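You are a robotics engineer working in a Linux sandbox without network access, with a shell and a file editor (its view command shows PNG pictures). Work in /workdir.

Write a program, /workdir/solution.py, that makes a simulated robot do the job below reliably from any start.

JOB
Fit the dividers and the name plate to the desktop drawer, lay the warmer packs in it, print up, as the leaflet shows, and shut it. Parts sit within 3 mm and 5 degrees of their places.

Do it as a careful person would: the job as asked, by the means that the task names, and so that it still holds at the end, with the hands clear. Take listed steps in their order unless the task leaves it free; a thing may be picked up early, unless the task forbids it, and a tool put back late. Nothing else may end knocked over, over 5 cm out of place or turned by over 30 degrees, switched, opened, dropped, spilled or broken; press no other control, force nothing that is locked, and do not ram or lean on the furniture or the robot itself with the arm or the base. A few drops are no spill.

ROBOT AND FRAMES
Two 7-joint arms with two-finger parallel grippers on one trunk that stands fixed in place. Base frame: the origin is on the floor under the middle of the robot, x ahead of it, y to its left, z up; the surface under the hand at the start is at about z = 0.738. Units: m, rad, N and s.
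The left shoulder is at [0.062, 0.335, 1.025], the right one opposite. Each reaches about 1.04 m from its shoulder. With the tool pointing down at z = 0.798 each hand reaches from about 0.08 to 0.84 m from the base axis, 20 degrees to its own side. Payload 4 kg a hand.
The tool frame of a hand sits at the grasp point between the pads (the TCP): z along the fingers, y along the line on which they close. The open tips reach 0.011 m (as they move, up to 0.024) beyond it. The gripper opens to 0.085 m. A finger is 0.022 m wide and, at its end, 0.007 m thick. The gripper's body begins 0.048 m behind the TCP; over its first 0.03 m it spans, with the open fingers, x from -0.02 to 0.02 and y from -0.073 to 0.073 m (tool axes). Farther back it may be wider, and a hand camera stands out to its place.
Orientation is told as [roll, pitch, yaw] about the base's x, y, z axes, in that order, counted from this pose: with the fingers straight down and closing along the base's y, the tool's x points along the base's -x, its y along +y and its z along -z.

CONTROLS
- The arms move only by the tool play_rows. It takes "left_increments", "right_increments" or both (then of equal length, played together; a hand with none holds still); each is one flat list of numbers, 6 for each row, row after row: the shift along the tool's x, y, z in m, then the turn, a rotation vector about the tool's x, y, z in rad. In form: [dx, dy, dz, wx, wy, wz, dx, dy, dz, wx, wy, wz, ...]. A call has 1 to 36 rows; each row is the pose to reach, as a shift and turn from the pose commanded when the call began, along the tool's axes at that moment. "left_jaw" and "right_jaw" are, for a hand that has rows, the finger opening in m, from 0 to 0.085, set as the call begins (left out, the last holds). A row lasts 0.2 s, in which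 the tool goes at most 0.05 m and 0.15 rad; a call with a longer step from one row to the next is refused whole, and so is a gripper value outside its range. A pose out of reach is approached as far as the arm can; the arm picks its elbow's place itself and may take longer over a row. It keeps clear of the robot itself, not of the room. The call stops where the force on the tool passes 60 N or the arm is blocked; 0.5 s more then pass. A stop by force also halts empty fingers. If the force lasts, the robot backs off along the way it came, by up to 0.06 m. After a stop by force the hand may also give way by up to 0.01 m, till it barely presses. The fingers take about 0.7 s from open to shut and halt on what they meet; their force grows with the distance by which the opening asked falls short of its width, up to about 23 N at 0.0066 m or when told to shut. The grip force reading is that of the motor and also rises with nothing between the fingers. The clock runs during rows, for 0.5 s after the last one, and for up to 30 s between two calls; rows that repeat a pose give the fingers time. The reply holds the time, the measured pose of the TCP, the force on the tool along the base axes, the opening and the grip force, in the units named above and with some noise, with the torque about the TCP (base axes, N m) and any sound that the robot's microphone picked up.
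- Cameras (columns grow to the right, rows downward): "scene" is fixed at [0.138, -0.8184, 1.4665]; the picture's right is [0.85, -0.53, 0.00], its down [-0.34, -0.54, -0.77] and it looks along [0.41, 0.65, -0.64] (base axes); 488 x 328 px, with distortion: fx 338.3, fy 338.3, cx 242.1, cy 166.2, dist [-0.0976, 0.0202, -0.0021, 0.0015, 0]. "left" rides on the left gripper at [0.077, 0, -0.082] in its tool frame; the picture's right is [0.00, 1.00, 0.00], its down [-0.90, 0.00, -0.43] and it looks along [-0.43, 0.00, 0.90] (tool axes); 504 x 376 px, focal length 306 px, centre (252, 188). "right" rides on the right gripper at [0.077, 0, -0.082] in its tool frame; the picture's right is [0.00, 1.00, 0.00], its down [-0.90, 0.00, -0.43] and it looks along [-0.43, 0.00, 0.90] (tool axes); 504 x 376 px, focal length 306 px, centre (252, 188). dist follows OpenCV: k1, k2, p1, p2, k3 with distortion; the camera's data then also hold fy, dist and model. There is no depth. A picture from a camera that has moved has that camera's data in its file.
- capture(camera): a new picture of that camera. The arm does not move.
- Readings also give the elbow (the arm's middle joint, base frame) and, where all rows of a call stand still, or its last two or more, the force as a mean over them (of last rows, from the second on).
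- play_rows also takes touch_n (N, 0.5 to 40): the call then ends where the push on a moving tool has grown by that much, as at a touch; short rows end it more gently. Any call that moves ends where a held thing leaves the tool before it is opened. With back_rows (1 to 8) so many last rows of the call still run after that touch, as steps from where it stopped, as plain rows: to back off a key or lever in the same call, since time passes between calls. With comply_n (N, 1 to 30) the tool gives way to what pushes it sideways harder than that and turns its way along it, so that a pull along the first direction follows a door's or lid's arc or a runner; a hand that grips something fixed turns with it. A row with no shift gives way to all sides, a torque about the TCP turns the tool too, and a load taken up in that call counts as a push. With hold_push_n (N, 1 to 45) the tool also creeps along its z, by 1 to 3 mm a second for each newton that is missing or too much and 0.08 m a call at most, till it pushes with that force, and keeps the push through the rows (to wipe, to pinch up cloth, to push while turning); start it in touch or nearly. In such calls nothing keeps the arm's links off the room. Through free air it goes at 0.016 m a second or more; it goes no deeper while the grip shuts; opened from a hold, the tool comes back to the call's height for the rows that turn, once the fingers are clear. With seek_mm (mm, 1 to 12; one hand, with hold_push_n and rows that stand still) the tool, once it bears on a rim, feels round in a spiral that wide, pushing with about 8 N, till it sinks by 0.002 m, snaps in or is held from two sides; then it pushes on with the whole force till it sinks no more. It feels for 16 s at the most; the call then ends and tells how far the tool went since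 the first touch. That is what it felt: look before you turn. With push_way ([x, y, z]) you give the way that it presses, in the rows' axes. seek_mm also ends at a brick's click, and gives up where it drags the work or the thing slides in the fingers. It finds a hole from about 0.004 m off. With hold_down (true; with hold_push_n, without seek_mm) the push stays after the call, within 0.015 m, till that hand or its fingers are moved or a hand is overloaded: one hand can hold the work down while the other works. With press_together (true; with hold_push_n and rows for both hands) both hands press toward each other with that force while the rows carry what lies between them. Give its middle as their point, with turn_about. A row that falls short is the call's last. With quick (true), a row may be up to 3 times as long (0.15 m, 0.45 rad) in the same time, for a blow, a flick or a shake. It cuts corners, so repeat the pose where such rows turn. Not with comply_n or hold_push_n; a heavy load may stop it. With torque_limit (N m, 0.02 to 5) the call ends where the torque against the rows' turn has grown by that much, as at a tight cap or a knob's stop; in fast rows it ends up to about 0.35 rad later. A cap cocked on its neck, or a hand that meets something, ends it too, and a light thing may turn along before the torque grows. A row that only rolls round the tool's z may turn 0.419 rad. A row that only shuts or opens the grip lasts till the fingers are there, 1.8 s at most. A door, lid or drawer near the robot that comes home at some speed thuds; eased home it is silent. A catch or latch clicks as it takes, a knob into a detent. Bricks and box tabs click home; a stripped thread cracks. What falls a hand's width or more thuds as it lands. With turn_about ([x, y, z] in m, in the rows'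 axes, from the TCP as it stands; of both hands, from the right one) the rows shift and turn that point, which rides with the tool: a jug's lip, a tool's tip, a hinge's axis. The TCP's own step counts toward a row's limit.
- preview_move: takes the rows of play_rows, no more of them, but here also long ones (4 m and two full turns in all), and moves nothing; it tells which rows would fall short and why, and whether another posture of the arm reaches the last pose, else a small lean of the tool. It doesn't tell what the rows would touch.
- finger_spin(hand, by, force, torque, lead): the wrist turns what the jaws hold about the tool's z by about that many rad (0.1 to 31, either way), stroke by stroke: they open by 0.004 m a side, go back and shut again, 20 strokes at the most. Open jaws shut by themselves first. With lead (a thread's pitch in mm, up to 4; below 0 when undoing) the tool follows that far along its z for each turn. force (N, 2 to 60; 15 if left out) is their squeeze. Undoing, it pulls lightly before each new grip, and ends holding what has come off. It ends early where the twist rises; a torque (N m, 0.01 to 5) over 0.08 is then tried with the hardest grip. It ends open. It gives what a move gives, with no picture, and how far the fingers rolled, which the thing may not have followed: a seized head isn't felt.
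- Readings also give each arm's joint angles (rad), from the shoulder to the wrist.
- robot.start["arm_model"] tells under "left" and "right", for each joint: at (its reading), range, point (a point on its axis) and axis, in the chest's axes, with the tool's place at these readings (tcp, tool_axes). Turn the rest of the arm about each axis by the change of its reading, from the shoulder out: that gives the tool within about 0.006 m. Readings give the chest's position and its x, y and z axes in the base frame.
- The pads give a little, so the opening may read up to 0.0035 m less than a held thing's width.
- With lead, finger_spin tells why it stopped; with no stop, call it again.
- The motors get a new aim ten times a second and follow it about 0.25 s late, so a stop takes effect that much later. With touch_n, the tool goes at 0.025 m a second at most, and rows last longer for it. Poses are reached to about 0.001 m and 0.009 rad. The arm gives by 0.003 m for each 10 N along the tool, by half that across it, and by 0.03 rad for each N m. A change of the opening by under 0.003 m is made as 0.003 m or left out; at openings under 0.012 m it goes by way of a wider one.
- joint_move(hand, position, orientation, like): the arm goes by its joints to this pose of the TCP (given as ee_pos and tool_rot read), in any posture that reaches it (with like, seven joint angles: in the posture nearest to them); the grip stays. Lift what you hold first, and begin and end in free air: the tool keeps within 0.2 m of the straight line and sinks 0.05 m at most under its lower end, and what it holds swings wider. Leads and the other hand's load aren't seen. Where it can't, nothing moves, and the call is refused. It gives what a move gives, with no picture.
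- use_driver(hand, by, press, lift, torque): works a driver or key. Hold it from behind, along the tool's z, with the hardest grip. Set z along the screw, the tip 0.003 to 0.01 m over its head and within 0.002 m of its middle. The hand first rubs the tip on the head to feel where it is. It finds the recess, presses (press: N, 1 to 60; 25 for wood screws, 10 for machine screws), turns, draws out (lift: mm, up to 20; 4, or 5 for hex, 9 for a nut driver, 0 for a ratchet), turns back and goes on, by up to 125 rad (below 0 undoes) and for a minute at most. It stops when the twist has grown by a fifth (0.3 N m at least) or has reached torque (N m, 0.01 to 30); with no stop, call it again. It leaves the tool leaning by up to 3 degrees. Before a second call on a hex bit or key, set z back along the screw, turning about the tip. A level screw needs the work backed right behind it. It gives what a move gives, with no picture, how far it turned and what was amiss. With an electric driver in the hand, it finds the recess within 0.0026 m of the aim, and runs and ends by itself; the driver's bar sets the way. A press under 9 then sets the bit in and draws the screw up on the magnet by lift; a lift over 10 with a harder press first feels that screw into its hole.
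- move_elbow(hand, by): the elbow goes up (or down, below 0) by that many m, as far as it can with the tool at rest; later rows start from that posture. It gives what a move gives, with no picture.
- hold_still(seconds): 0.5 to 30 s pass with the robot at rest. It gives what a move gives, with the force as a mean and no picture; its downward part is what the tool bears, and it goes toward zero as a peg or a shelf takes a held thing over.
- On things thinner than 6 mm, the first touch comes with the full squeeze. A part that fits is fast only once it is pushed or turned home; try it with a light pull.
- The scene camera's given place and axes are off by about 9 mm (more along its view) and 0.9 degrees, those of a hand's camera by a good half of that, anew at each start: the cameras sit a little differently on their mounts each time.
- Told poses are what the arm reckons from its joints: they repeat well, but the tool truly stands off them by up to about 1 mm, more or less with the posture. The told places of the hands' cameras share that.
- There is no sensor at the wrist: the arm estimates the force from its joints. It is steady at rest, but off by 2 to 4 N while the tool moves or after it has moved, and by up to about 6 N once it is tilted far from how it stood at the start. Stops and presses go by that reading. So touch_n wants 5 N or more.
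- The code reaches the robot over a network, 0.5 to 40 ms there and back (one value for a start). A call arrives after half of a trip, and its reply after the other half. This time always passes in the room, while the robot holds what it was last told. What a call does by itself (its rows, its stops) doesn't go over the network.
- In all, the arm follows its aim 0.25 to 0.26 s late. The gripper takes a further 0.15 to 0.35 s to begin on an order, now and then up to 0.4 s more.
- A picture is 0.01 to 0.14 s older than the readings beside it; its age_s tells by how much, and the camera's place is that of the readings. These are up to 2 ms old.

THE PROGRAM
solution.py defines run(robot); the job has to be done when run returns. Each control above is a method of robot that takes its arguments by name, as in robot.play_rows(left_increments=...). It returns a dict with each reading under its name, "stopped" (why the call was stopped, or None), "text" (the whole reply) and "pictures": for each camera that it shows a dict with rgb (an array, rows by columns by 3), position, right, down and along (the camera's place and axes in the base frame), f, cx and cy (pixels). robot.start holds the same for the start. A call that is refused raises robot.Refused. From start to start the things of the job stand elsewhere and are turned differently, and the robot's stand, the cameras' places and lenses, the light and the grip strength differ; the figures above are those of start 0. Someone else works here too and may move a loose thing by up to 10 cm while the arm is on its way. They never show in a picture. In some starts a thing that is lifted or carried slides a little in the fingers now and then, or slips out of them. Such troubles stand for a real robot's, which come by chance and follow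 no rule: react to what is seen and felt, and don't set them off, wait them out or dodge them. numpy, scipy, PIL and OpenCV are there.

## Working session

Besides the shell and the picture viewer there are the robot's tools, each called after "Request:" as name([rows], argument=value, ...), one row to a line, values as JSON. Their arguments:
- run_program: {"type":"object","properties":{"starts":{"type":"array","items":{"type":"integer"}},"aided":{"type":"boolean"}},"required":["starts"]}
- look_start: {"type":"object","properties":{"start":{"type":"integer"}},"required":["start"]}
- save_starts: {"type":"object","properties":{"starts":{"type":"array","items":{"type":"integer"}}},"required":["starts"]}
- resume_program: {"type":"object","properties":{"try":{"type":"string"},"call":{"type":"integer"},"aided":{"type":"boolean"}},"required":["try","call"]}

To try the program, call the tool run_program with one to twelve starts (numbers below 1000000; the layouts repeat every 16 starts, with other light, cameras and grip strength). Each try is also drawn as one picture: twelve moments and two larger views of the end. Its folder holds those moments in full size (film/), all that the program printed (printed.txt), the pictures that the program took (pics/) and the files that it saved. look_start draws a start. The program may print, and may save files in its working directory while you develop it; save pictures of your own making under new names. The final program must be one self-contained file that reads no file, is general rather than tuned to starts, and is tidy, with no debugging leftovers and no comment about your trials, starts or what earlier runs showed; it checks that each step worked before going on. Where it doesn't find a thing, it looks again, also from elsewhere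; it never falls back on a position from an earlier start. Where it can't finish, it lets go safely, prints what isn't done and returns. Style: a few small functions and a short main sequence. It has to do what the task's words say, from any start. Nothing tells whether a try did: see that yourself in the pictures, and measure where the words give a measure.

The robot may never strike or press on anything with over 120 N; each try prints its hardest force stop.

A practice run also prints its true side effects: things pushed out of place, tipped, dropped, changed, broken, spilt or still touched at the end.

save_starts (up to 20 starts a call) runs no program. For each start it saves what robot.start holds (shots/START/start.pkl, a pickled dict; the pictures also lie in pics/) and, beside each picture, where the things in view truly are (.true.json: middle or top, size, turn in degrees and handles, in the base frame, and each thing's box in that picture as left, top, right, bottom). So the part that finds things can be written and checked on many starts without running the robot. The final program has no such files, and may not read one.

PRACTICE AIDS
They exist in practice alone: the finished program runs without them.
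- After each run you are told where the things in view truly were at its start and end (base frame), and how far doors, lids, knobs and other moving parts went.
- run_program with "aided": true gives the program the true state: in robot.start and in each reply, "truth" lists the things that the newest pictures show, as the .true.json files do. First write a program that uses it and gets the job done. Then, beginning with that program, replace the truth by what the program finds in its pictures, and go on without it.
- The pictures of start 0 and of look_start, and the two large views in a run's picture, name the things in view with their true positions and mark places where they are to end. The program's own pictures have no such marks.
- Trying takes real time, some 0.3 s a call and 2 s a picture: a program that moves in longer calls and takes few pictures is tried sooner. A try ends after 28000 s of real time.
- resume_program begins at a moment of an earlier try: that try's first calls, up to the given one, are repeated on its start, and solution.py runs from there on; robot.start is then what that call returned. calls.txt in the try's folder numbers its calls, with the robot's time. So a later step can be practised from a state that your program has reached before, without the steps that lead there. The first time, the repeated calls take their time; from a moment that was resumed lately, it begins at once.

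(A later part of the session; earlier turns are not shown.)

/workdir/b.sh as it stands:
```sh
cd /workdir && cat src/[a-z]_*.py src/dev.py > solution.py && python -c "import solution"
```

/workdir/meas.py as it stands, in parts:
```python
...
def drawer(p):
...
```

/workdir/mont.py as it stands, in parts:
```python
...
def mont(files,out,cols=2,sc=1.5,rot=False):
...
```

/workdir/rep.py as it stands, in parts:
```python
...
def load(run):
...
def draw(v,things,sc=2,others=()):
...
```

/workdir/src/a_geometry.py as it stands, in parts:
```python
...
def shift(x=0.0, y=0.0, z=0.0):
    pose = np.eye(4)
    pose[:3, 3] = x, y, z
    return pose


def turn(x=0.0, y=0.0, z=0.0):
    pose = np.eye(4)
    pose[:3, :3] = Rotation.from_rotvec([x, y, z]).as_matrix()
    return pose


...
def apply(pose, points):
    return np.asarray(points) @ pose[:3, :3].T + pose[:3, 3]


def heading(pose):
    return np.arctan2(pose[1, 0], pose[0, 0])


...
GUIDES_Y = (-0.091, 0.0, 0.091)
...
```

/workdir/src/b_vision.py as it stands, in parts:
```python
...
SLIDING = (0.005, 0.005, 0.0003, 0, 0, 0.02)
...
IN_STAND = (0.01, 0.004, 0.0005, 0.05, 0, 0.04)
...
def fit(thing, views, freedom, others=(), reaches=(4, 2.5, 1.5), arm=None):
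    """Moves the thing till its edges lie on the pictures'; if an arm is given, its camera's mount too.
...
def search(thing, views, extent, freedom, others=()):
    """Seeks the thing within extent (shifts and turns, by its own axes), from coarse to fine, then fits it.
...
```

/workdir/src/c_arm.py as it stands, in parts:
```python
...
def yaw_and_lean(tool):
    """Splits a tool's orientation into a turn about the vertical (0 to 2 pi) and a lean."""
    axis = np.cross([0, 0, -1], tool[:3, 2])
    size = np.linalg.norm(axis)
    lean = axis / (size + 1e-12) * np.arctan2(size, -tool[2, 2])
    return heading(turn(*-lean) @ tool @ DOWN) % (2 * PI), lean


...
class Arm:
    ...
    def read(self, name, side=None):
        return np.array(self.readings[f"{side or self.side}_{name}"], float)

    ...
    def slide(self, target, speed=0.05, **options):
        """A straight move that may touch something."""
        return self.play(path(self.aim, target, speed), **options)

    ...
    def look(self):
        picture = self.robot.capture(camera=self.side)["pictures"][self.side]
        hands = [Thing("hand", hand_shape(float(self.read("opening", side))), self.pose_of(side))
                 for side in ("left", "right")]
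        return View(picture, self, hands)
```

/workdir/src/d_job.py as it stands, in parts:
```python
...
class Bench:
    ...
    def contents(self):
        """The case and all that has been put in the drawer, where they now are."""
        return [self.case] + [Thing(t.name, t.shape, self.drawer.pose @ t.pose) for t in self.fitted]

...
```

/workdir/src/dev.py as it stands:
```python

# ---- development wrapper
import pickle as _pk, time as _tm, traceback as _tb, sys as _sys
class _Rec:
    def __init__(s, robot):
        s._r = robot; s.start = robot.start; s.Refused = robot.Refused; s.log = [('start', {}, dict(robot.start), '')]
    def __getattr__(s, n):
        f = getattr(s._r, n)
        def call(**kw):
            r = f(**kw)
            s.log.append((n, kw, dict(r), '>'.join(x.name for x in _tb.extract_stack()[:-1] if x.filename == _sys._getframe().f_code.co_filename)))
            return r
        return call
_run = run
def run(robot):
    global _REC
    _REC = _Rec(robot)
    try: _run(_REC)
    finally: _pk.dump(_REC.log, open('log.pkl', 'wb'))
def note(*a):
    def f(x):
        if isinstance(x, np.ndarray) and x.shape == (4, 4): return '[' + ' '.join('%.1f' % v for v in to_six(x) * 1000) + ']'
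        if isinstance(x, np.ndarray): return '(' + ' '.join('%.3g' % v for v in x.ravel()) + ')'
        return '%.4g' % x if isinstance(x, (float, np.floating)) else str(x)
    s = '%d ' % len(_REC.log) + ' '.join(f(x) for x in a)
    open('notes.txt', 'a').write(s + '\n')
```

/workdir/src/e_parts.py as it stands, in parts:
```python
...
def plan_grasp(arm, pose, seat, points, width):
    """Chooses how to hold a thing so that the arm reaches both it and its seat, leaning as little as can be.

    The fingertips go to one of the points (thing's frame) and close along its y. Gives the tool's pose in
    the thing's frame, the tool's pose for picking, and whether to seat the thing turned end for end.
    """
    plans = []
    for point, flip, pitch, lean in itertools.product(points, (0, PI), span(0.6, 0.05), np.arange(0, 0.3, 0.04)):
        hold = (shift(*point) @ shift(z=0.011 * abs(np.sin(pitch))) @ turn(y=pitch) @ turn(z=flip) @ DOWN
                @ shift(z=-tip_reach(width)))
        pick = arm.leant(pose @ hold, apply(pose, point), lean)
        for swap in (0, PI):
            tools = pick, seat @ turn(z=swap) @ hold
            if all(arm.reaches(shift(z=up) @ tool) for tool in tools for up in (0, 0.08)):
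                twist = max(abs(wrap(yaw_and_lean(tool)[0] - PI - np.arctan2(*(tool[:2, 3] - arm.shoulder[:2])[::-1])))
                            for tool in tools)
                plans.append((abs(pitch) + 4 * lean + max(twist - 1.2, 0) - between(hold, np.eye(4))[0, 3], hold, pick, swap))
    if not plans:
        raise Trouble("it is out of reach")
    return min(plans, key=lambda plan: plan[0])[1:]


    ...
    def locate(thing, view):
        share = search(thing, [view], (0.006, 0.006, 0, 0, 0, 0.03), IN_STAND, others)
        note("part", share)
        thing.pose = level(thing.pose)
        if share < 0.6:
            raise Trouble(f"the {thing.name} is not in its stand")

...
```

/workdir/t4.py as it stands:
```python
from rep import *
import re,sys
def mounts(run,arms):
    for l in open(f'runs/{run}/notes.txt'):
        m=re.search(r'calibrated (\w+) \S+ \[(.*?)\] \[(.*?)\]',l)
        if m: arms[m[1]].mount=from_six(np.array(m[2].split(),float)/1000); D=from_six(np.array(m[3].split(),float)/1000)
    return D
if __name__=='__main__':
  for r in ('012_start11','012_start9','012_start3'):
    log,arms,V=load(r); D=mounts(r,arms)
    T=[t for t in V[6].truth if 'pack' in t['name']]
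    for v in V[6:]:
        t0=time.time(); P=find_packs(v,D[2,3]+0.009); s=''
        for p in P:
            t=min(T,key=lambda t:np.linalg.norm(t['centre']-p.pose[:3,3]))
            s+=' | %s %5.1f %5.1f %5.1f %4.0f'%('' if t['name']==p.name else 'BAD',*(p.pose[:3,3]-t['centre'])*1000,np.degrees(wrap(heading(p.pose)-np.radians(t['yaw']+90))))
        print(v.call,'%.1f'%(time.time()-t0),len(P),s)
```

```bash
cd /workdir && d=$(ls -d runs/* | tail -1); echo $d; cat $d/notes.txt | cut -c1-170; tail -5 $d/printed.txt
```

```text
runs/013_start7
6 drawer 0.8029 [586.7 128.0 766.3 0.0 0.0 105.8]
14 calibrated left 0.8624 [4.9 3.4 7.9 14.7 4.4 -1.0] [589.7 120.9 758.2 0.0 0.0 108.3] 0.1767
17 pull 0.02377 0.0233 4.205
18 pull 0.02377 0.0233 6.612
19 pull 0.02387 0.0233 8.31
24 measure drawer left 0.8632 [-0.4 0.5 -0.0 0.0 0.0 0.2]
24 opening 0.2003
26 tray 0.9088 [576.6 459.0 743.4 0.0 0.0 190.3]
35 calibrated right 0.8121 [-2.0 -6.0 2.7 -3.5 -4.5 7.5] [566.0 118.9 758.7 0.0 0.0 102.2] 0.2003
39 part 1
42 part 0.9755
42 located long divider [-3.1 0.3 0.0 0.0 0.0 -0.9] (np.float64(3.3330556084855223), array([-2.85362321e-21,  1.47217422e-20,  0.00000000e+00]))
44 part 0.9886
44 located long divider [0.0 -0.1 0.3 0.0 0.0 -0.4] (np.float64(3.3321507222201148), array([-2.84030054e-21,  1.47243184e-20,  0.00000000e+00]))
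47 grip 0.004 (22.2) (1.2 0.7 0.3)
53 measure drawer left 0.8 [-0.2 1.2 0.3 0.0 0.0 0.8]
54 side 0.8203 [0.2 -1.4 0.5 1.0 -2.3 -8.3]
54 in hand 0.867 [-0.8 -0.5 1.4 12.2 -0.9 4.2]
57 side 0.8365 [0.3 -1.4 0.5 1.4 -2.1 -7.9]
57 entered 0.8396 [0.0 0.0 0.1 -0.0 -0.4 -0.0] [-0.1 -0.4 20.0 -5.8 0.7 -1.9] (-0.6 -0.5 -0.6)
58 down [-0.2 -0.2 1.3 -3.8 -2.9 -1.9] (-1.5 1.2 4.4)
62 side 0.8384 [0.3 -1.4 0.4 1.3 -2.4 -8.0]
62 SEATED long divider 0.9581 [0.4 0.6 -0.4 5.8 -7.7 -1.7]
66 part 1
69 part 0.9891
69 located short divider [1.2 0.2 0.1 0.0 0.0 -2.2] (np.float64(3.332962055305889), array([-2.85224594e-21,  1.47220091e-20,  0.00000000e+00]))
71 part 1
71 located short divider [8.5 -0.0 -0.0 0.0 0.0 1.7] (np.float64(3.3308027286747177), array([-2.82044968e-21,  1.47281337e-20,  0.00000000e+00]))
75 part 1
75 located short divider [2.4 -0.5 0.2 0.0 0.0 -0.5] (np.float64(3.332497984026034), array([-2.84541357e-21,  1.47233312e-20,  0.00000000e+00]))
77 part 0.9302
77 located short divider [-9.1 0.5 0.0 0.0 0.0 1.0] (np.float64(3.3319776121388154), array([-2.83775157e-21,  1.47248099e-20,  0.00000000e+00]))
81 part 0.9855
81 located short divider [2.3 0.2 0.1 0.0 0.0 -0.9] (np.float64(3.332938325130709), array([-2.85189658e-21,  1.47220768e-20,  0.00000000e+00]))
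83 part 0.9353
83 located short divider [7.8 -0.5 0.1 0.0 0.0 1.3] (np.float64(3.3319931651874435), array([-2.83798059e-21,  1.47247657e-20,  0.00000000e+00]))
86 grip 0.004 (22.8) (0.2 -0.4 0.1)
92 measure drawer left 0.7831 [0.9 -1.0 -0.1 0.0 0.0 2.1]
93 side 0.8415 [-0.6 -0.0 0.2 -1.3 -2.5 -10.5]
93 in hand 0.9507 [-13.7 -0.3 0.7 8.6 -8.1 3.8]
96 side 0.853 [-0.5 0.0 0.1 -1.1 -2.2 -10.6]
96 entered 0.9658 [-0.1 0.0 -0.4 0.0 10.6 0.0] [-0.2 -0.7 19.7 -1.4 11.6 -1.0] (0.8 -3.5 0.3)
97 down [1.9 -0.9 17.1 -0.5 -13.1 -1.0] (-7.6 0.9 31.9)
101 side 0.5414 [0.9 -0.1 -1.7 6.0 6.2 -5.9]
101 SEATED short divider 0.8589 [0.1 -1.0 3.0 4.0 -16.2 -3.9]
106 part 1
109 part 0.989
109 located short divider [6.3 0.5 0.1 0.0 0.0 -1.5] (np.float64(3.334142467470822), array([-2.86962198e-21,  1.47186320e-20,  0.00000000e+00]))
111 part 0.9612
111 located short divider [-10.7 -0.1 -0.0 0.0 0.0 0.5] (np.float64(3.3326641108835333), array([-2.84785947e-21,  1.47228583e-20,  0.00000000e+00]))
115 part 0.989
115 located short divider [3.6 0.2 0.1 0.0 0.0 0.6] (np.float64(3.3331981193899525), array([-2.85572119e-21,  1.47213354e-20,  0.00000000e+00]))
117 part 0.9861
117 located short divider [-4.1 0.1 0.1 0.0 0.0 -0.4] (np.float64(3.333757167053027), array([-2.86395067e-21,  1.47197366e-20,  0.00000000e+00]))
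120 grip 0.004 (22.7) (-0.1 -0.1 0.2)
126 measure drawer left 0 [-7.2 -2.4 0.0 0.0 0.0 -0.0]
127 side 0.5931 [0.4 0.2 -1.2 3.6 6.1 -6.8]
127 in hand 0.9162 [3.0 -0.3 2.0 6.5 -8.4 2.2]
132 side 0.8098 [2.4 -0.4 0.5 0.6 -1.5 -10.8]
132 entered 0.8542 [-0.4 0.0 2.3 -0.0 -134.8 0.0] [-0.1 0.0 22.2 3.5 -129.1 -0.9] (0.9 -0.2 0.1)
135 measure drawer left 0.9057 [-0.5 -1.0 0.0 0.0 0.0 -6.4]
136 side 0.8263 [2.6 0.5 0.5 0.4 -2.0 -4.6]
136 in hand 0.908 [-0.6 0.3 -0.9 18.9 4.8 0.5]
139 side 0.8212 [2.5 0.5 0.5 0.6 -1.7 -4.6]
139 entered 0.9185 [-0.0 -0.0 -0.1 -0.0 -1.4 0.0] [-0.7 0.8 20.2 1.9 1.3 -2.3] (0.9 2.7 -0.1)
140 down [-0.8 0.8 -0.2 2.9 2.7 -2.5] (-0.3 0.5 0.5)
144 side 0.8354 [2.4 0.5 0.4 -0.1 -1.1 -4.6]
144 SEATED short divider 0.9543 [-0.3 0.8 -0.4 -8.2 7.6 3.1]
148 part 1
151 part 0.9785
151 located short divider [-1.1 0.4 0.1 0.0 0.0 -0.9] (np.float64(3.333129799335668), array([-2.85471542e-21,  1.47215305e-20,  0.00000000e+00]))
153 part 0.976
153 located short divider [14.9 -0.1 0.1 0.0 0.0 0.0] (np.float64(3.332243969558876), array([-2.84167354e-21,  1.47240535e-20,  0.00000000e+00]))
157 part 0.9934
157 located short divider [2.6 0.1 0.0 0.0 0.0 1.2] (np.float64(3.3322836015387423), array([-2.84225708e-21,  1.47239408e-20,  0.00000000e+00]))
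159 part 0.9927
159 located short divider [-7.4 -0.1 0.1 0.0 0.0 -1.1] (np.float64(3.3334607620463057), array([-2.85958755e-21,  1.47205848e-20,  0.00000000e+00]))
162 grip 0.004 (22.3) (0.5 -0.7 -0.4)
168 measure drawer left 0.9524 [1.5 0.7 -0.1 0.0 0.0 0.9]
169 side 0.8299 [1.2 0.3 0.3 1.9 -1.4 -6.6]
169 in hand 0.8967 [-9.8 -0.2 0.7 1.1 -2.8 3.1]
172 side 0.8361 [1.1 0.0 0.6 1.3 -1.0 -6.5]
172 entered 0.9412 [0.1 -0.0 -0.3 -0.0 1.5 0.0] [0.2 0.8 20.3 3.1 -1.4 -1.3] (0.3 3 -0.6)
173 down [-0.8 0.5 17.0 -1.0 -18.8 -2.3] (-11.5 6.4 28.8)
177 side 0.63 [-0.0 0.9 -0.6 3.0 3.8 0.9]
177 SEATED short divider 0.9075 [-3.7 1.0 1.4 6.7 -7.4 -0.1]
181 packs foot warmer pack 4
184 pack share 1
184 located foot warmer pack [-2.2 -1.5 10.6 0.0 0.0 3.5] (np.float64(3.3052520060870116), array([ 0.07331839, -0.44398695,  0.        ]))
188 pack share 1
188 located foot warmer pack [-0.1 0.2 -0.3 0.0 0.0 0.5] (np.float64(3.308712992247903), array([ 0.07485458, -0.44373054,  0.        ]))
190 pack share 1
190 located foot warmer pack [0.2 -0.1 0.3 0.0 0.0 -0.5] (np.float64(3.309170155813599), array([ 0.07505743, -0.44369627,  0.        ]))
193 grip 0.0561 (25.7) (-1.4 -0.2 3.9)
198 pack share 0.7353
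198 pack in hand [3.3 -0.1 7.1 -0.5 37.5 -0.6]
200 pack down [1.3 0.9 8.7 3.9 -1.5 1.1] (-0.8 -1.3 10.6)
201 open 0.0597 (0.2 -2 0.9)
203 pack share 1
203 LAID foot warmer pack [-1.9 0.9 1.2 0.0 0.0 -0.4]
206 packs foot warmer pack 3
209 pack share 1
209 located foot warmer pack [-0.0 -0.5 9.8 0.0 -0.0 -0.5] (np.float64(3.2912001021511434), array([ 0.0223575 , -0.14832445,  0.        ]))
213 pack share 1
213 located foot warmer pack [-0.1 0.2 -0.1 0.0 -0.0 -0.0] (np.float64(3.290665508804941), array([ 0.0222782 , -0.14833638,  0.        ]))
215 pack share 1
215 located foot warmer pack [-0.2 0.0 0.3 0.0 -0.0 1.2] (np.float64(3.2906230866798), array([ 0.02227191, -0.14833733,  0.        ]))
218 grip 0.0561 (25.5) (-0.5 -0.2 0.1)
223 pack share 1
223 pack in hand [0.2 0.1 -0.2 0.6 -20.5 -0.7]
225 pack down [-0.6 -0.5 1.1 0.6 2.5 -1.3] (-1.1 0 2.8)
226 open 0.0597 (-1.2 -2 0.7)
228 pack share 1
228 LAID foot warmer pack [-0.2 0.3 0.7 0.0 -0.0 -1.2]
231 packs foot warmer pack 2
234 pack share 1
234 located foot warmer pack [2.4 0.7 10.1 0.0 0.0 3.1] (np.float64(3.2709201145613624), array([-1.93396210e-21,  1.48705296e-20,  0.00000000e+00]))
238 pack share 1
238 located foot warmer pack [-0.2 0.0 -0.4 0.0 0.0 -0.9] (np.float64(3.2739918201911284), array([-1.97963079e-21,  1.48645189e-20,  0.00000000e+00]))
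240 pack share 1
240 located foot warmer pack [0.3 0.1 0.3 0.0 0.0 -0.0] (np.float64(3.2731298368571915), array([-1.96681709e-21,  1.48662198e-20,  0.00000000e+00]))
243 grip 0.0561 (25.5) (0.3 1.2 0.2)
248 pack share 1
248 pack in hand [-0.5 -0.4 -1.3 -0.1 11.4 -0.6]
250 pack down [0.4 -0.1 0.7 -0.1 2.4 0.8] (-1.9 0 2.1)
251 open 0.0597 (-1.9 0.2 1.4)
253 pack share 1
253 LAID foot warmer pack [0.5 0.6 0.7 0.0 0.0 1.8]
256 packs foot warmer pack 1
259 pack share 1
259 located foot warmer pack [5.0 -1.8 10.5 0.0 0.0 -0.7] (np.float64(3.2911547927752345), array([-2.23444603e-21,  1.48283549e-20,  0.00000000e+00]))
263 pack share 1
263 located foot warmer pack [-0.0 -0.2 -0.2 0.0 0.0 -0.3] (np.float64(3.290501096534666), array([-2.22475232e-21,  1.48298124e-20,  0.00000000e+00]))
265 pack share 1
265 located foot warmer pack [0.3 0.3 0.4 0.0 0.0 0.8] (np.float64(3.2901555715962583), array([-2.21962811e-21,  1.48305802e-20,  0.00000000e+00]))
268 grip 0.0561 (25) (-0.9 -0.1 1.8)
273 pack share 1
273 pack in hand [-1.2 -0.3 -0.8 1.3 20.5 -0.7]
275 pack down [-0.3 0.4 1.0 1.3 1.5 -0.3] (-0.5 -0.7 1.5)
276 open 0.0604 (-0.7 -0.5 1.5)
278 pack share 1
278 LAID foot warmer pack [0.3 0.3 0.9 0.0 0.0 0.9]
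281 packs hand warmer pack 3
284 pack share 1
284 located hand warmer pack [-2.8 0.3 10.8 0.0 0.0 2.7] (np.float64(3.19991392175306), array([ 0.00874323, -0.14974497,  0.        ]))
288 pack share 1
288 located hand warmer pack [0.3 0.2 -0.2 0.0 0.0 -0.6] (np.float64(3.2026209190488215), array([ 0.00914856, -0.14972075,  0.        ]))
290 pack share 1
290 located hand warmer pack [0.1 -0.0 0.8 0.0 0.0 1.3] (np.float64(3.201988659329088), array([ 0.00905389, -0.14972651,  0.        ]))
293 grip 0.0561 (25.3) (-0.7 0 2.9)
299 pack share 1
299 pack in hand [-0.7 -0.5 -1.0 -0.4 21.4 -0.4]
301 pack down [0.2 0.2 1.2 2.5 -1.6 1.5] (-0.2 -0.3 1.9)
302 open 0.0601 (-1 -0.8 1)
304 pack share 1
304 LAID hand warmer pack [0.6 0.5 0.9 0.0 0.0 1.4]
308 packs hand warmer pack 2
311 pack share 1
311 located hand warmer pack [0.2 -1.5 8.2 0.0 0.0 3.4] (np.float64(3.183808948876439), array([-6.32877464e-22,  1.49824005e-20,  0.00000000e+00]))
315 pack share 1
315 located hand warmer pack [-0.2 -0.0 -0.2 0.0 0.0 -0.1] (np.float64(3.1872124038155594), array([-6.83865625e-22,  1.49801598e-20,  0.00000000e+00]))
317 pack share 1
317 located hand warmer pack [0.5 -0.1 0.6 0.0 0.0 -1.1] (np.float64(3.187157865831239), array([-6.83048636e-22,  1.49801971e-20,  0.00000000e+00]))
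320 grip 0.0561 (25.6) (-1.1 -1 1.6)
325 pack share 1
325 pack in hand [-0.5 -0.2 -1.1 -0.3 16.7 -0.5]
327 pack down [0.0 0.2 1.0 1.7 2.7 -3.0] (-1.4 -0.1 1.9)
328 open 0.0597 (-1.2 -2.1 -0.1)
330 pack share 1
330 LAID hand warmer pack [1.0 0.0 0.8 0.0 0.0 2.4]
333 packs hand warmer pack 1
336 pack share 1
336 located hand warmer pack [2.0 0.4 3.5 0.0 0.0 -1.8] (np.float64(3.170801082975548), array([-4.37940361e-22,  1.49893651e-20,  0.00000000e+00]))
338 pack share 1
338 located hand warmer pack [0.3 -0.1 0.4 0.0 0.0 -0.5] (np.float64(3.168957188424277), array([-4.10300823e-22,  1.49901472e-20,  0.00000000e+00]))
341 grip 0.0561 (25.3) (-1.1 0 1.4)
346 pack share 1
346 pack in hand [-0.6 -0.0 -1.3 -2.1 17.2 0.0]
348 pack down [0.2 -0.1 0.7 -0.1 2.2 -1.6] (-0.9 0.2 2.3)
349 open 0.0597 (-0.9 1 0.2)
351 pack share 1
351 LAID hand warmer pack [1.2 -0.3 0.6 0.0 0.0 0.3]
354 packs hand warmer pack 0
356 packs hand warmer pack 0
358 packs hand warmer pack 0
360 packs hand warmer pack 1
363 pack share 1
363 located hand warmer pack [-0.2 -3.0 7.2 0.0 -0.0 -7.9] (np.float64(3.2104569083310595), array([-1.03185592e-21,  1.49602183e-20,  0.00000000e+00]))
365 pack share 1
365 located hand warmer pack [-0.3 0.1 0.4 0.0 -0.0 -0.0] (np.float64(3.2025614846221195), array([-9.13707724e-22,  1.49678989e-20,  0.00000000e+00]))
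368 grip 0.0561 (25.3) (-0.3 -1.5 0.1)
373 pack share 1
373 pack in hand [0.9 0.1 -1.6 -2.7 -18.6 1.2]
375 pack down [-0.3 0.1 0.6 -2.6 4.4 -4.3] (-1.5 -0.7 1.8)
376 open 0.0601 (-1.9 -0.3 1.9)
378 pack share 1
378 LAID hand warmer pack [-1.0 0.2 0.6 0.0 -0.0 -0.9]
383 part 0.9921
386 part 1
386 located name plate [-1.0 -1.0 0.0 0.0 0.0 -2.4] (np.float64(4.905781202206333), array([-1.47162094e-20, -2.88202006e-21, -0.00000000e+00]))
388 part 0.9949
388 located name plate [-0.3 -0.3 0.1 0.0 0.0 2.6] (np.float64(4.903338051298281), array([-1.47232067e-20, -2.84605757e-21, -0.00000000e+00]))
391 grip 0.0026 (20.8) (0.7 0.2 0.2)
397 measure drawer left 0.8217 [-1.8 1.5 0.0 0.0 0.0 -0.3]
398 side 0.7344 [0.3 -1.5 0.3 -1.2 -0.2 -1.9]
398 in hand 0.8447 [0.8 -0.1 1.0 2.3 16.1 -0.2]
401 side 0.7451 [0.6 -1.4 0.1 -1.8 -0.3 -2.3]
401 entered 0.8791 [-0.1 -0.1 -0.7 -0.0 -30.9 0.0] [0.2 0.1 17.1 2.4 -31.8 1.3] (0.4 0.2 0.5)
402 down [0.4 0.2 18.0 2.3 -0.9 2.4] (-0.1 0.2 0.5)
406 side 0.7937 [0.6 -1.4 0.1 -0.8 -1.4 -2.2]
406 SEATED name plate 0.7515 [-0.3 0.2 3.9 -36.9 -18.8 -2.8]
412 push 0.1984 0.2004 0.5  0.0], [0.0, 0.0, 1.0]]
stops so far: 1, the hardest at 60 N
413 push 0.1991 0.2004 1.03  0.0], [0.0, 0.0, 1.0]]
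stops so far: 1, the hardest at 60 N
414 push 0.1996 0.2004 1.965 ], [-0.0001, 0.0, 1.0]]
stops so far: 1, the hardest at 60 N
415 push 0.1996 0.2004 3.812 ], [-0.0001, 0.0, 1.0]]
stops so far: 1, the hardest at 60 N
416 push 0.1996 0.2004 5.7 ], [-0.0002, 0.0, 1.0]]
stops so far: 1, the hardest at 60 N
417 push 0.1997 0.2004 9.1 ], [-0.0003, 0.0, 1.0]]
stops so far: 1, the hardest at 60 N
418 push 0.1997 0.2004 10.7 ], [-0.0003, 0.0, 1.0]]
stops so far: 1, the hardest at 60 N
423 measure drawer left 0.9163 [0.9 -3.5 0.0 0.0 0.0 0.7]
423 opening -0.0001201
```

```bash
cd /workdir && cat > t3.py <<'E'
from t4 import *
r='013_start7'
log,arms,V=load(r); mounts(r,arms)
for i,(n,kw,rp,st) in enumerate(log):
    if rp.get('stopped'): print(i,n,st,rp['text'][:900])
sel=[v for v in V if v.call in (68,70,91,92,100,125,126,192,197,387,396,397,400,404,405)]
mont([draw(v,[],1) for v in sel],'my/a.png',4,0.85)
for t in [v for v in V if v.call==405][0].truth: print(t)
E
python t3.py
```

```text
98 play_rows run>run>fit_part>slide>play time: 159.3
left_ee_pos: [0.5569, 0.2084, 0.8151]
left_tool_rot: [0.005, 0.011, -3.037]
left_ft_force: [0.1, -0.4, 4.1]
left_torque: [-0.08, 0.08, 0.01]
left_opening: 0.0149
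left_grasp_force: 0.0
left_joint angles: [0.37, 0.728, 0.216, 1.606, -0.201, 0.819, -0.176]
left_elbow: [0.3241, 0.2329, 1.338]
right_ee_pos: [0.4797, 0.0364, 1.017]
right_tool_rot: [-0.003, -0.408, 1.157]
right_ft_force: [0.5, -0.8, 1.9]
right_torque: [-0.04, 0.1, 0.13]
right_opening: 0.0851
right_grasp_force: 0.1
right_joint angles: [0.731, 0.379, 0.187, 1.571, -0.377, 0.883, -2.358]
right_elbow: [0.1801, -0.23, 1.4149]
left joints allow a turn about the tool's z of: [4.189, -3.491]
chest position: [-0.0004, 0.0002, 1.0249]
chest axes: [[1.0, 0.0, 0.0001], [0.0, 1.0, 0.0], [-0.0001, 0.0, 1.0]]
stops so far: 1, the hardest at 60 N
stopped in row 3 (left hand): the force on the tool passed its limit at 60 N (the read
{'name': 'long divider', 'centre': [0.567, 0.119, 0.775], 'size': [0.359, 0.004, 0.032], 'yaw': -84.0, 'tilt': 0, 'foot_top_z': [0.759, 0.791]}
{'name': 'short divider', 'centre': [0.558, 0.208, 0.775], 'size': [0.189, 0.004, 0.032], 'yaw': 6.0, 'tilt': 0, 'foot_top_z': [0.759, 0.791]}
{'name': 'short divider', 'centre': [0.567, 0.118, 0.775], 'size': [0.189, 0.004, 0.032], 'yaw': 6.0, 'tilt': 0, 'foot_top_z': [0.759, 0.792]}
{'name': 'short divider', 'centre': [0.576, 0.03, 0.775], 'size': [0.189, 0.004, 0.032], 'yaw': 6.0, 'tilt': 0, 'foot_top_z': [0.759, 0.791]}
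{'name': 'name plate', 'centre': [0.463, -0.013, 0.786], 'size': [0.06, 0.003, 0.036], 'yaw': 96.0, 'tilt': 0, 'foot_top_z': [0.768, 0.805]}
{'name': 'foot warmer pack', 'centre': [0.628, -0.011, 0.769], 'size': [0.056, 0.086, 0.02], 'yaw': -84.0, 'tilt': 0, 'foot_top_z': [0.759, 0.779]}
{'name': 'foot warmer pack', 'centre': [0.619, 0.079, 0.769], 'size': [0.056, 0.086, 0.02], 'yaw': -84.0, 'tilt': 0, 'foot_top_z': [0.759, 0.779]}
{'name': 'foot warmer pack', 'centre': [0.61, 0.169, 0.769], 'size': [0.056, 0.086, 0.02], 'yaw': 96.0, 'tilt': 0, 'foot_top_z': [0.759, 0.779]}
{'name': 'foot warmer pack', 'centre': [0.599, 0.26, 0.769], 'size': [0.056, 0.086, 0.02], 'yaw': -84.0, 'tilt': 0, 'foot_top_z': [0.759, 0.779]}
{'name': 'hand warmer pack', 'centre': [0.523, 0.069, 0.769], 'size': [0.056, 0.086, 0.02], 'yaw': -84.0, 'tilt': 0, 'foot_top_z': [0.759, 0.779]}
{'name': 'hand warmer pack', 'centre': [0.533, -0.022, 0.769], 'size': [0.056, 0.086, 0.02], 'yaw': 96.0, 'tilt': 0, 'foot_top_z': [0.759, 0.779]}
{'name': 'hand warmer pack', 'centre': [0.514, 0.16, 0.769], 'size': [0.056, 0.086, 0.02], 'yaw': -84.0, 'tilt': 0, 'foot_top_z': [0.759, 0.779]}
{'name': 'hand warmer pack', 'centre': [0.504, 0.25, 0.769], 'size': [0.056, 0.086, 0.02], 'yaw': -84.0, 'tilt': 0, 'foot_top_z': [0.759, 0.779]}
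{'name': 'desktop drawer', 'centre': [0.532, 0.115, 0.77], 'handles': [[0.434, 0.105, 0.778]], 'moves': 'slides', 'axis': [-0.99, -0.1, 0.0], 'now': 0.1988, 'shut_open': [0.0, 0.2]}
{'name': 'warmer tray', 'centre': [0.646, -0.203, 0.747], 'size': [0.18, 0.385, 0.01], 'yaw': -85.0, 'tilt': 0, 'foot_top_z': [0.742, 0.752]}
{'name': 'desktop drawer unit', 'centre': [0.771, 0.139, 0.778], 'size': [0.4, 0.215, 0.072], 'yaw': -84.0, 'tilt': 0, 'foot_top_z': [0.742, 0.815]}
```

View /workdir/my/a.png

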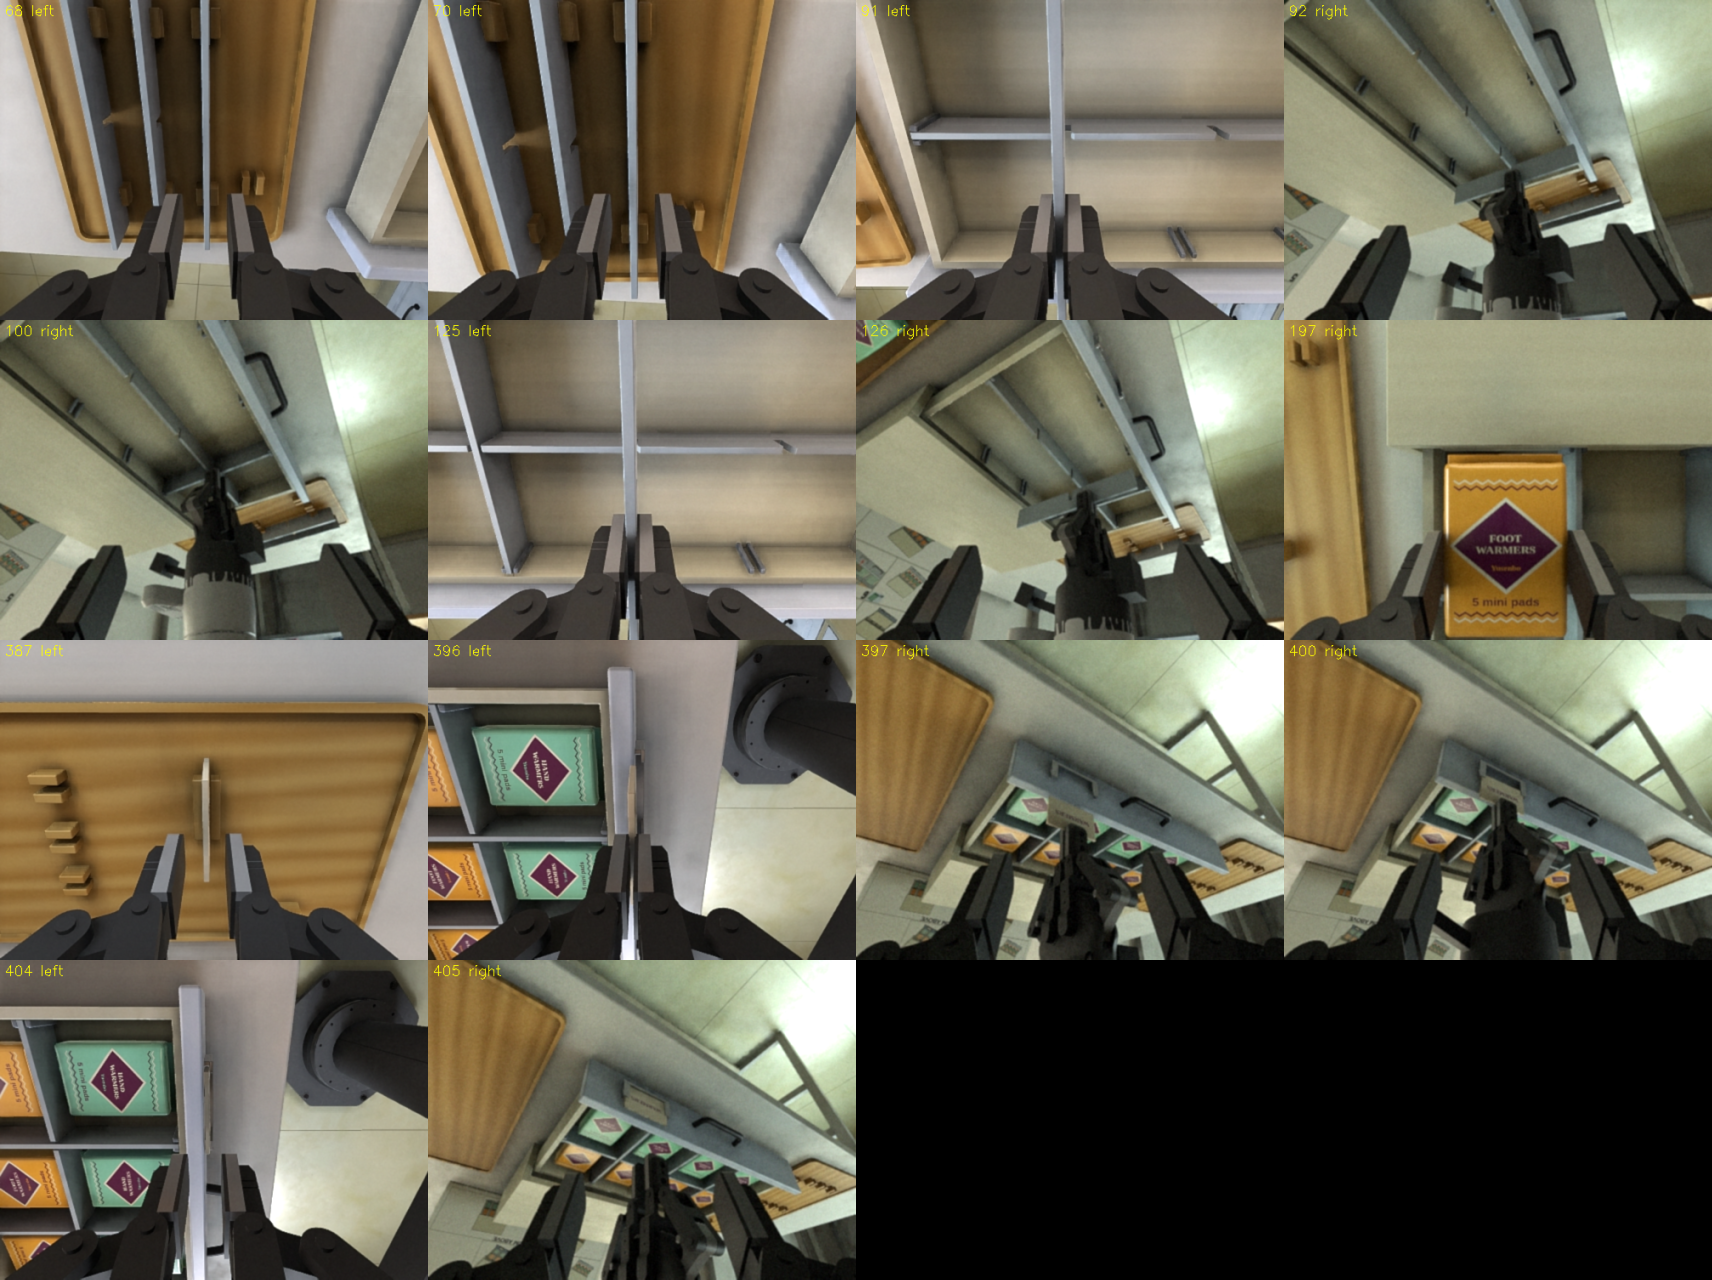

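```bash
cd /workdir && cat > ed.py <<'E'
def ed(name,*pairs):
    import glob
    p=glob.glob(f'/workdir/src/{name}*.py')[0]; s=open(p).read()
    for a,b in zip(pairs[::2],pairs[1::2]):
        assert s.count(a)==1,(s.count(a),a)
        s=s.replace(a,b)
    open(p,'w').write(s)
E
python - <<'E'
from ed import ed
ed('a_',"(-0.091, 0.0, 0.091)","(-0.09, 0.0, 0.09)","-0.120, 0.007, 0.030","-0.120, 0.009, 0.030")
ed('e_',"max(twist - 1.2, 0) - between","max(twist - 1.2, 0) + between",
'''    def locate(thing, view):
        share = search(thing, [view], (0.006, 0.006, 0, 0, 0, 0.03), IN_STAND, others)
''','''    def locate(thing, view, along=0.0):
        share = search(thing, [view], (along, 0.006, 0, 0, 0, 0.03), (along,) + IN_STAND[1:], others)
''',"    locate(part, arm.look())","    locate(part, arm.look(), 0.012)","0.15 + 1.25 * part","0.15 + 1.4 * part",
"checked) @ hold, 0.015)","checked) @ hold, 0.015, touch_n=10)","arm.aim[2, 3]), 0.02)","arm.aim[2, 3]), 0.015, touch_n=10)",
", yaw_and_lean(pick))",", yaw_and_lean(pick)[1].round(2))")
ed('f_',"    share = search(pack, [view], extent, freedom)\n","    search(pack, [view], extent, freedom)\n    share = fit(pack, [view], freedom, (), (8, 3, 1.5))\n",
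"arm.slide(goal @ hold, 0.03)","arm.slide(goal @ hold, 0.025, touch_n=8)")
ed('z_',"(0.1365, 0.0455, -0.0455, -0.1365)","(0.1355, 0.045, -0.045, -0.1355)")
ed('d_',', arm.readings["text"][-60:]','',
'''    share = search(slid, [view], (0.008, 0.003, 0, 0, 0, 0), SLIDING, bench.contents() + list(others))
''','''    share = fit(slid, [view], SLIDING, bench.contents() + list(others))
    if share < 0.7:
        slid.pose = bench.drawer.pose
        share = search(slid, [view], (0.008, 0.002, 0, 0, 0, 0), SLIDING, bench.contents() + list(others))
''')
E
cat >> src/dev.py <<'E'

_run2 = run
def run(robot):
    try: _run2(robot)
    except Exception as e: note('CRASH', repr(e), '>'.join(x.name for x in _tb.extract_tb(e.__traceback__)), _tb.extract_tb(e.__traceback__)[-1].lineno)
E
cat > ev.py <<'E'
from t4 import *
import os
def seats():
    return {'long divider':[(0,0,.016,90)],'short divider':[(0,y,.016,0) for y in GUIDES_Y],'name plate':[(-.1163,-.12,.027,90)],
     'foot warmer pack':[(.0485,y,.01,90) for y in (.1355,.045,-.045,-.1355)],'hand warmer pack':[(-.0485,y,.01,90) for y in (.1355,.045,-.045,-.1355)]}
def ev(r,verbose=False):
    log=pickle.load(open(f'runs/{r}/log.pkl','rb')); unit=None; res={}; out=[]
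    for i,(n,kw,rp,st) in enumerate(log):
        tx=rp.get('text','')
        if rp.get('stopped') or 'out of reach' in tx or 'sound' in tx:
            ls=[l for l in tx.split('\n') if not re.match(r'(time|left_|right_|chest|stops so|left joints|right joints)',l)]
            out.append('   %d %s: %s'%(i,'>'.join(st.split('>')[-4:-1]),' '.join(ls)[:170]))
        T=rp.get('truth') or []
        if n!='capture': continue
        for t in T:
            if t['name']=='desktop drawer unit': unit=t
        d=[t for t in T if t['name']=='desktop drawer']
        if d and unit:
            d=d[0]; a=np.subtract(unit['centre'],d['handles'][0]); D=shift(*d['centre'])@turn(z=np.arctan2(a[1],a[0]))@shift(.0354,0,-.0111)
            for t in T:
                for s in seats().get(t['name'],[]):
                    e=apply(np.linalg.inv(D),t['centre'])-s[:3]
                    if np.linalg.norm(e[:2])<0.02: res[t['name'],s]=(e*1000,(t['yaw']-np.degrees(heading(D))-s[3]+90)%180-90,t['tilt'],d['now'])
    worst=max(res.items(),key=lambda kv:np.linalg.norm(kv[1][0])) if res else None
    print(r,'calls',len(log),'placed',len(res),*(['worst',worst[0][0],worst[1][0].round(1),'yaw %.0f tilt %d open %.4f'%(max(abs(v[1]) for v in res.values()),max(v[2] for v in res.values()),max(v[3] for v in res.values()))] if res else []))
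    if verbose:
        for k,v in res.items(): print(k,v)
    print(*out[:12],sep='\n',end='\n' if out else '')
    for l in open(f'runs/{r}/notes.txt'):
        if 'CRASH' in l or 'RETRY' in l: print('   ',l.strip()[:200])
    p=open(f'runs/{r}/printed.txt').read().strip()
    if p: print('    P:',p[:300])
if __name__=='__main__':
    pre=sys.argv[1] if len(sys.argv)>1 else sorted(os.listdir('runs'))[-1][:3]
    for r in sorted(os.listdir('runs'),key=lambda r:(r[:3],int(r.split('start')[-1]))):
        if r.startswith(pre): ev(r,len(sys.argv)>2)
E
python ev.py 013 v; sh b.sh; df -h /workdir | tail -1; du -sh runs/013*
```

```text
013_start7 calls 424 placed 13 worst hand warmer pack [3.7 2.1 0.1] yaw 4 tilt 0 open 0.0000
('long divider', (0, 0, 0.016, 90)) (array([0.82, 0.4 , 0.1 ]), np.float64(0.28940686250035697), 0, 0.0)
('short divider', (0, 0.09, 0.016, 0)) (array([ 0.72, -0.15,  0.1 ]), np.float64(0.28940686250035697), 0, 0.0)
('short divider', (0, 0.0, 0.016, 0)) (array([0.82, 0.4 , 0.1 ]), np.float64(0.28940686250035697), 0, 0.0)
('short divider', (0, -0.09, 0.016, 0)) (array([0.92, 0.94, 0.1 ]), np.float64(0.28940686250035697), 0, 0.0)
('foot warmer pack', (0.0485, 0.1355, 0.01, 90)) (array([3.27, 2.51, 0.1 ]), np.float64(0.28940686250035697), 0, 0.0)
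('foot warmer pack', (0.0485, 0.045, 0.01, 90)) (array([3.17, 1.57, 0.1 ]), np.float64(0.28940686250035697), 0, 0.0)
('foot warmer pack', (0.0485, -0.045, 0.01, 90)) (array([3.17, 1.12, 0.1 ]), np.float64(0.28940686250035697), 0, 0.0)
('foot warmer pack', (0.0485, -0.1355, 0.01, 90)) (array([4.06, 0.08, 0.1 ]), np.float64(0.28940686250035697), 0, 0.0)
('hand warmer pack', (-0.0485, 0.1355, 0.01, 90)) (array([3.75, 2.11, 0.1 ]), np.float64(0.28940686250035697), 0, 0.0)
('hand warmer pack', (-0.0485, 0.045, 0.01, 90)) (array([3.65, 1.17, 0.1 ]), np.float64(0.28940686250035697), 0, 0.0)
('hand warmer pack', (-0.0485, -0.045, 0.01, 90)) (array([ 3.55, -0.27,  0.1 ]), np.float64(0.28940686250035697), 0, 0.0)
('hand warmer pack', (-0.0485, -0.1355, 0.01, 90)) (array([ 1.26, -3.01,  0.1 ]), np.float64(4.289406862500357), 0, 0.0)
('name plate', (-0.1163, -0.12, 0.027, 90)) (array([ 0.5, -0.6,  0.1]), np.float64(0.28940686250035697), 0, 0.0)
   98 run>fit_part>slide: stopped in row 3 (left hand): the force on the tool passed its limit at 60 N (the readings are from after the stop); the commanded pose is now the measured one
/dev/vda        252G  1.8G   80G   3% /
98M	runs/013_start7
```

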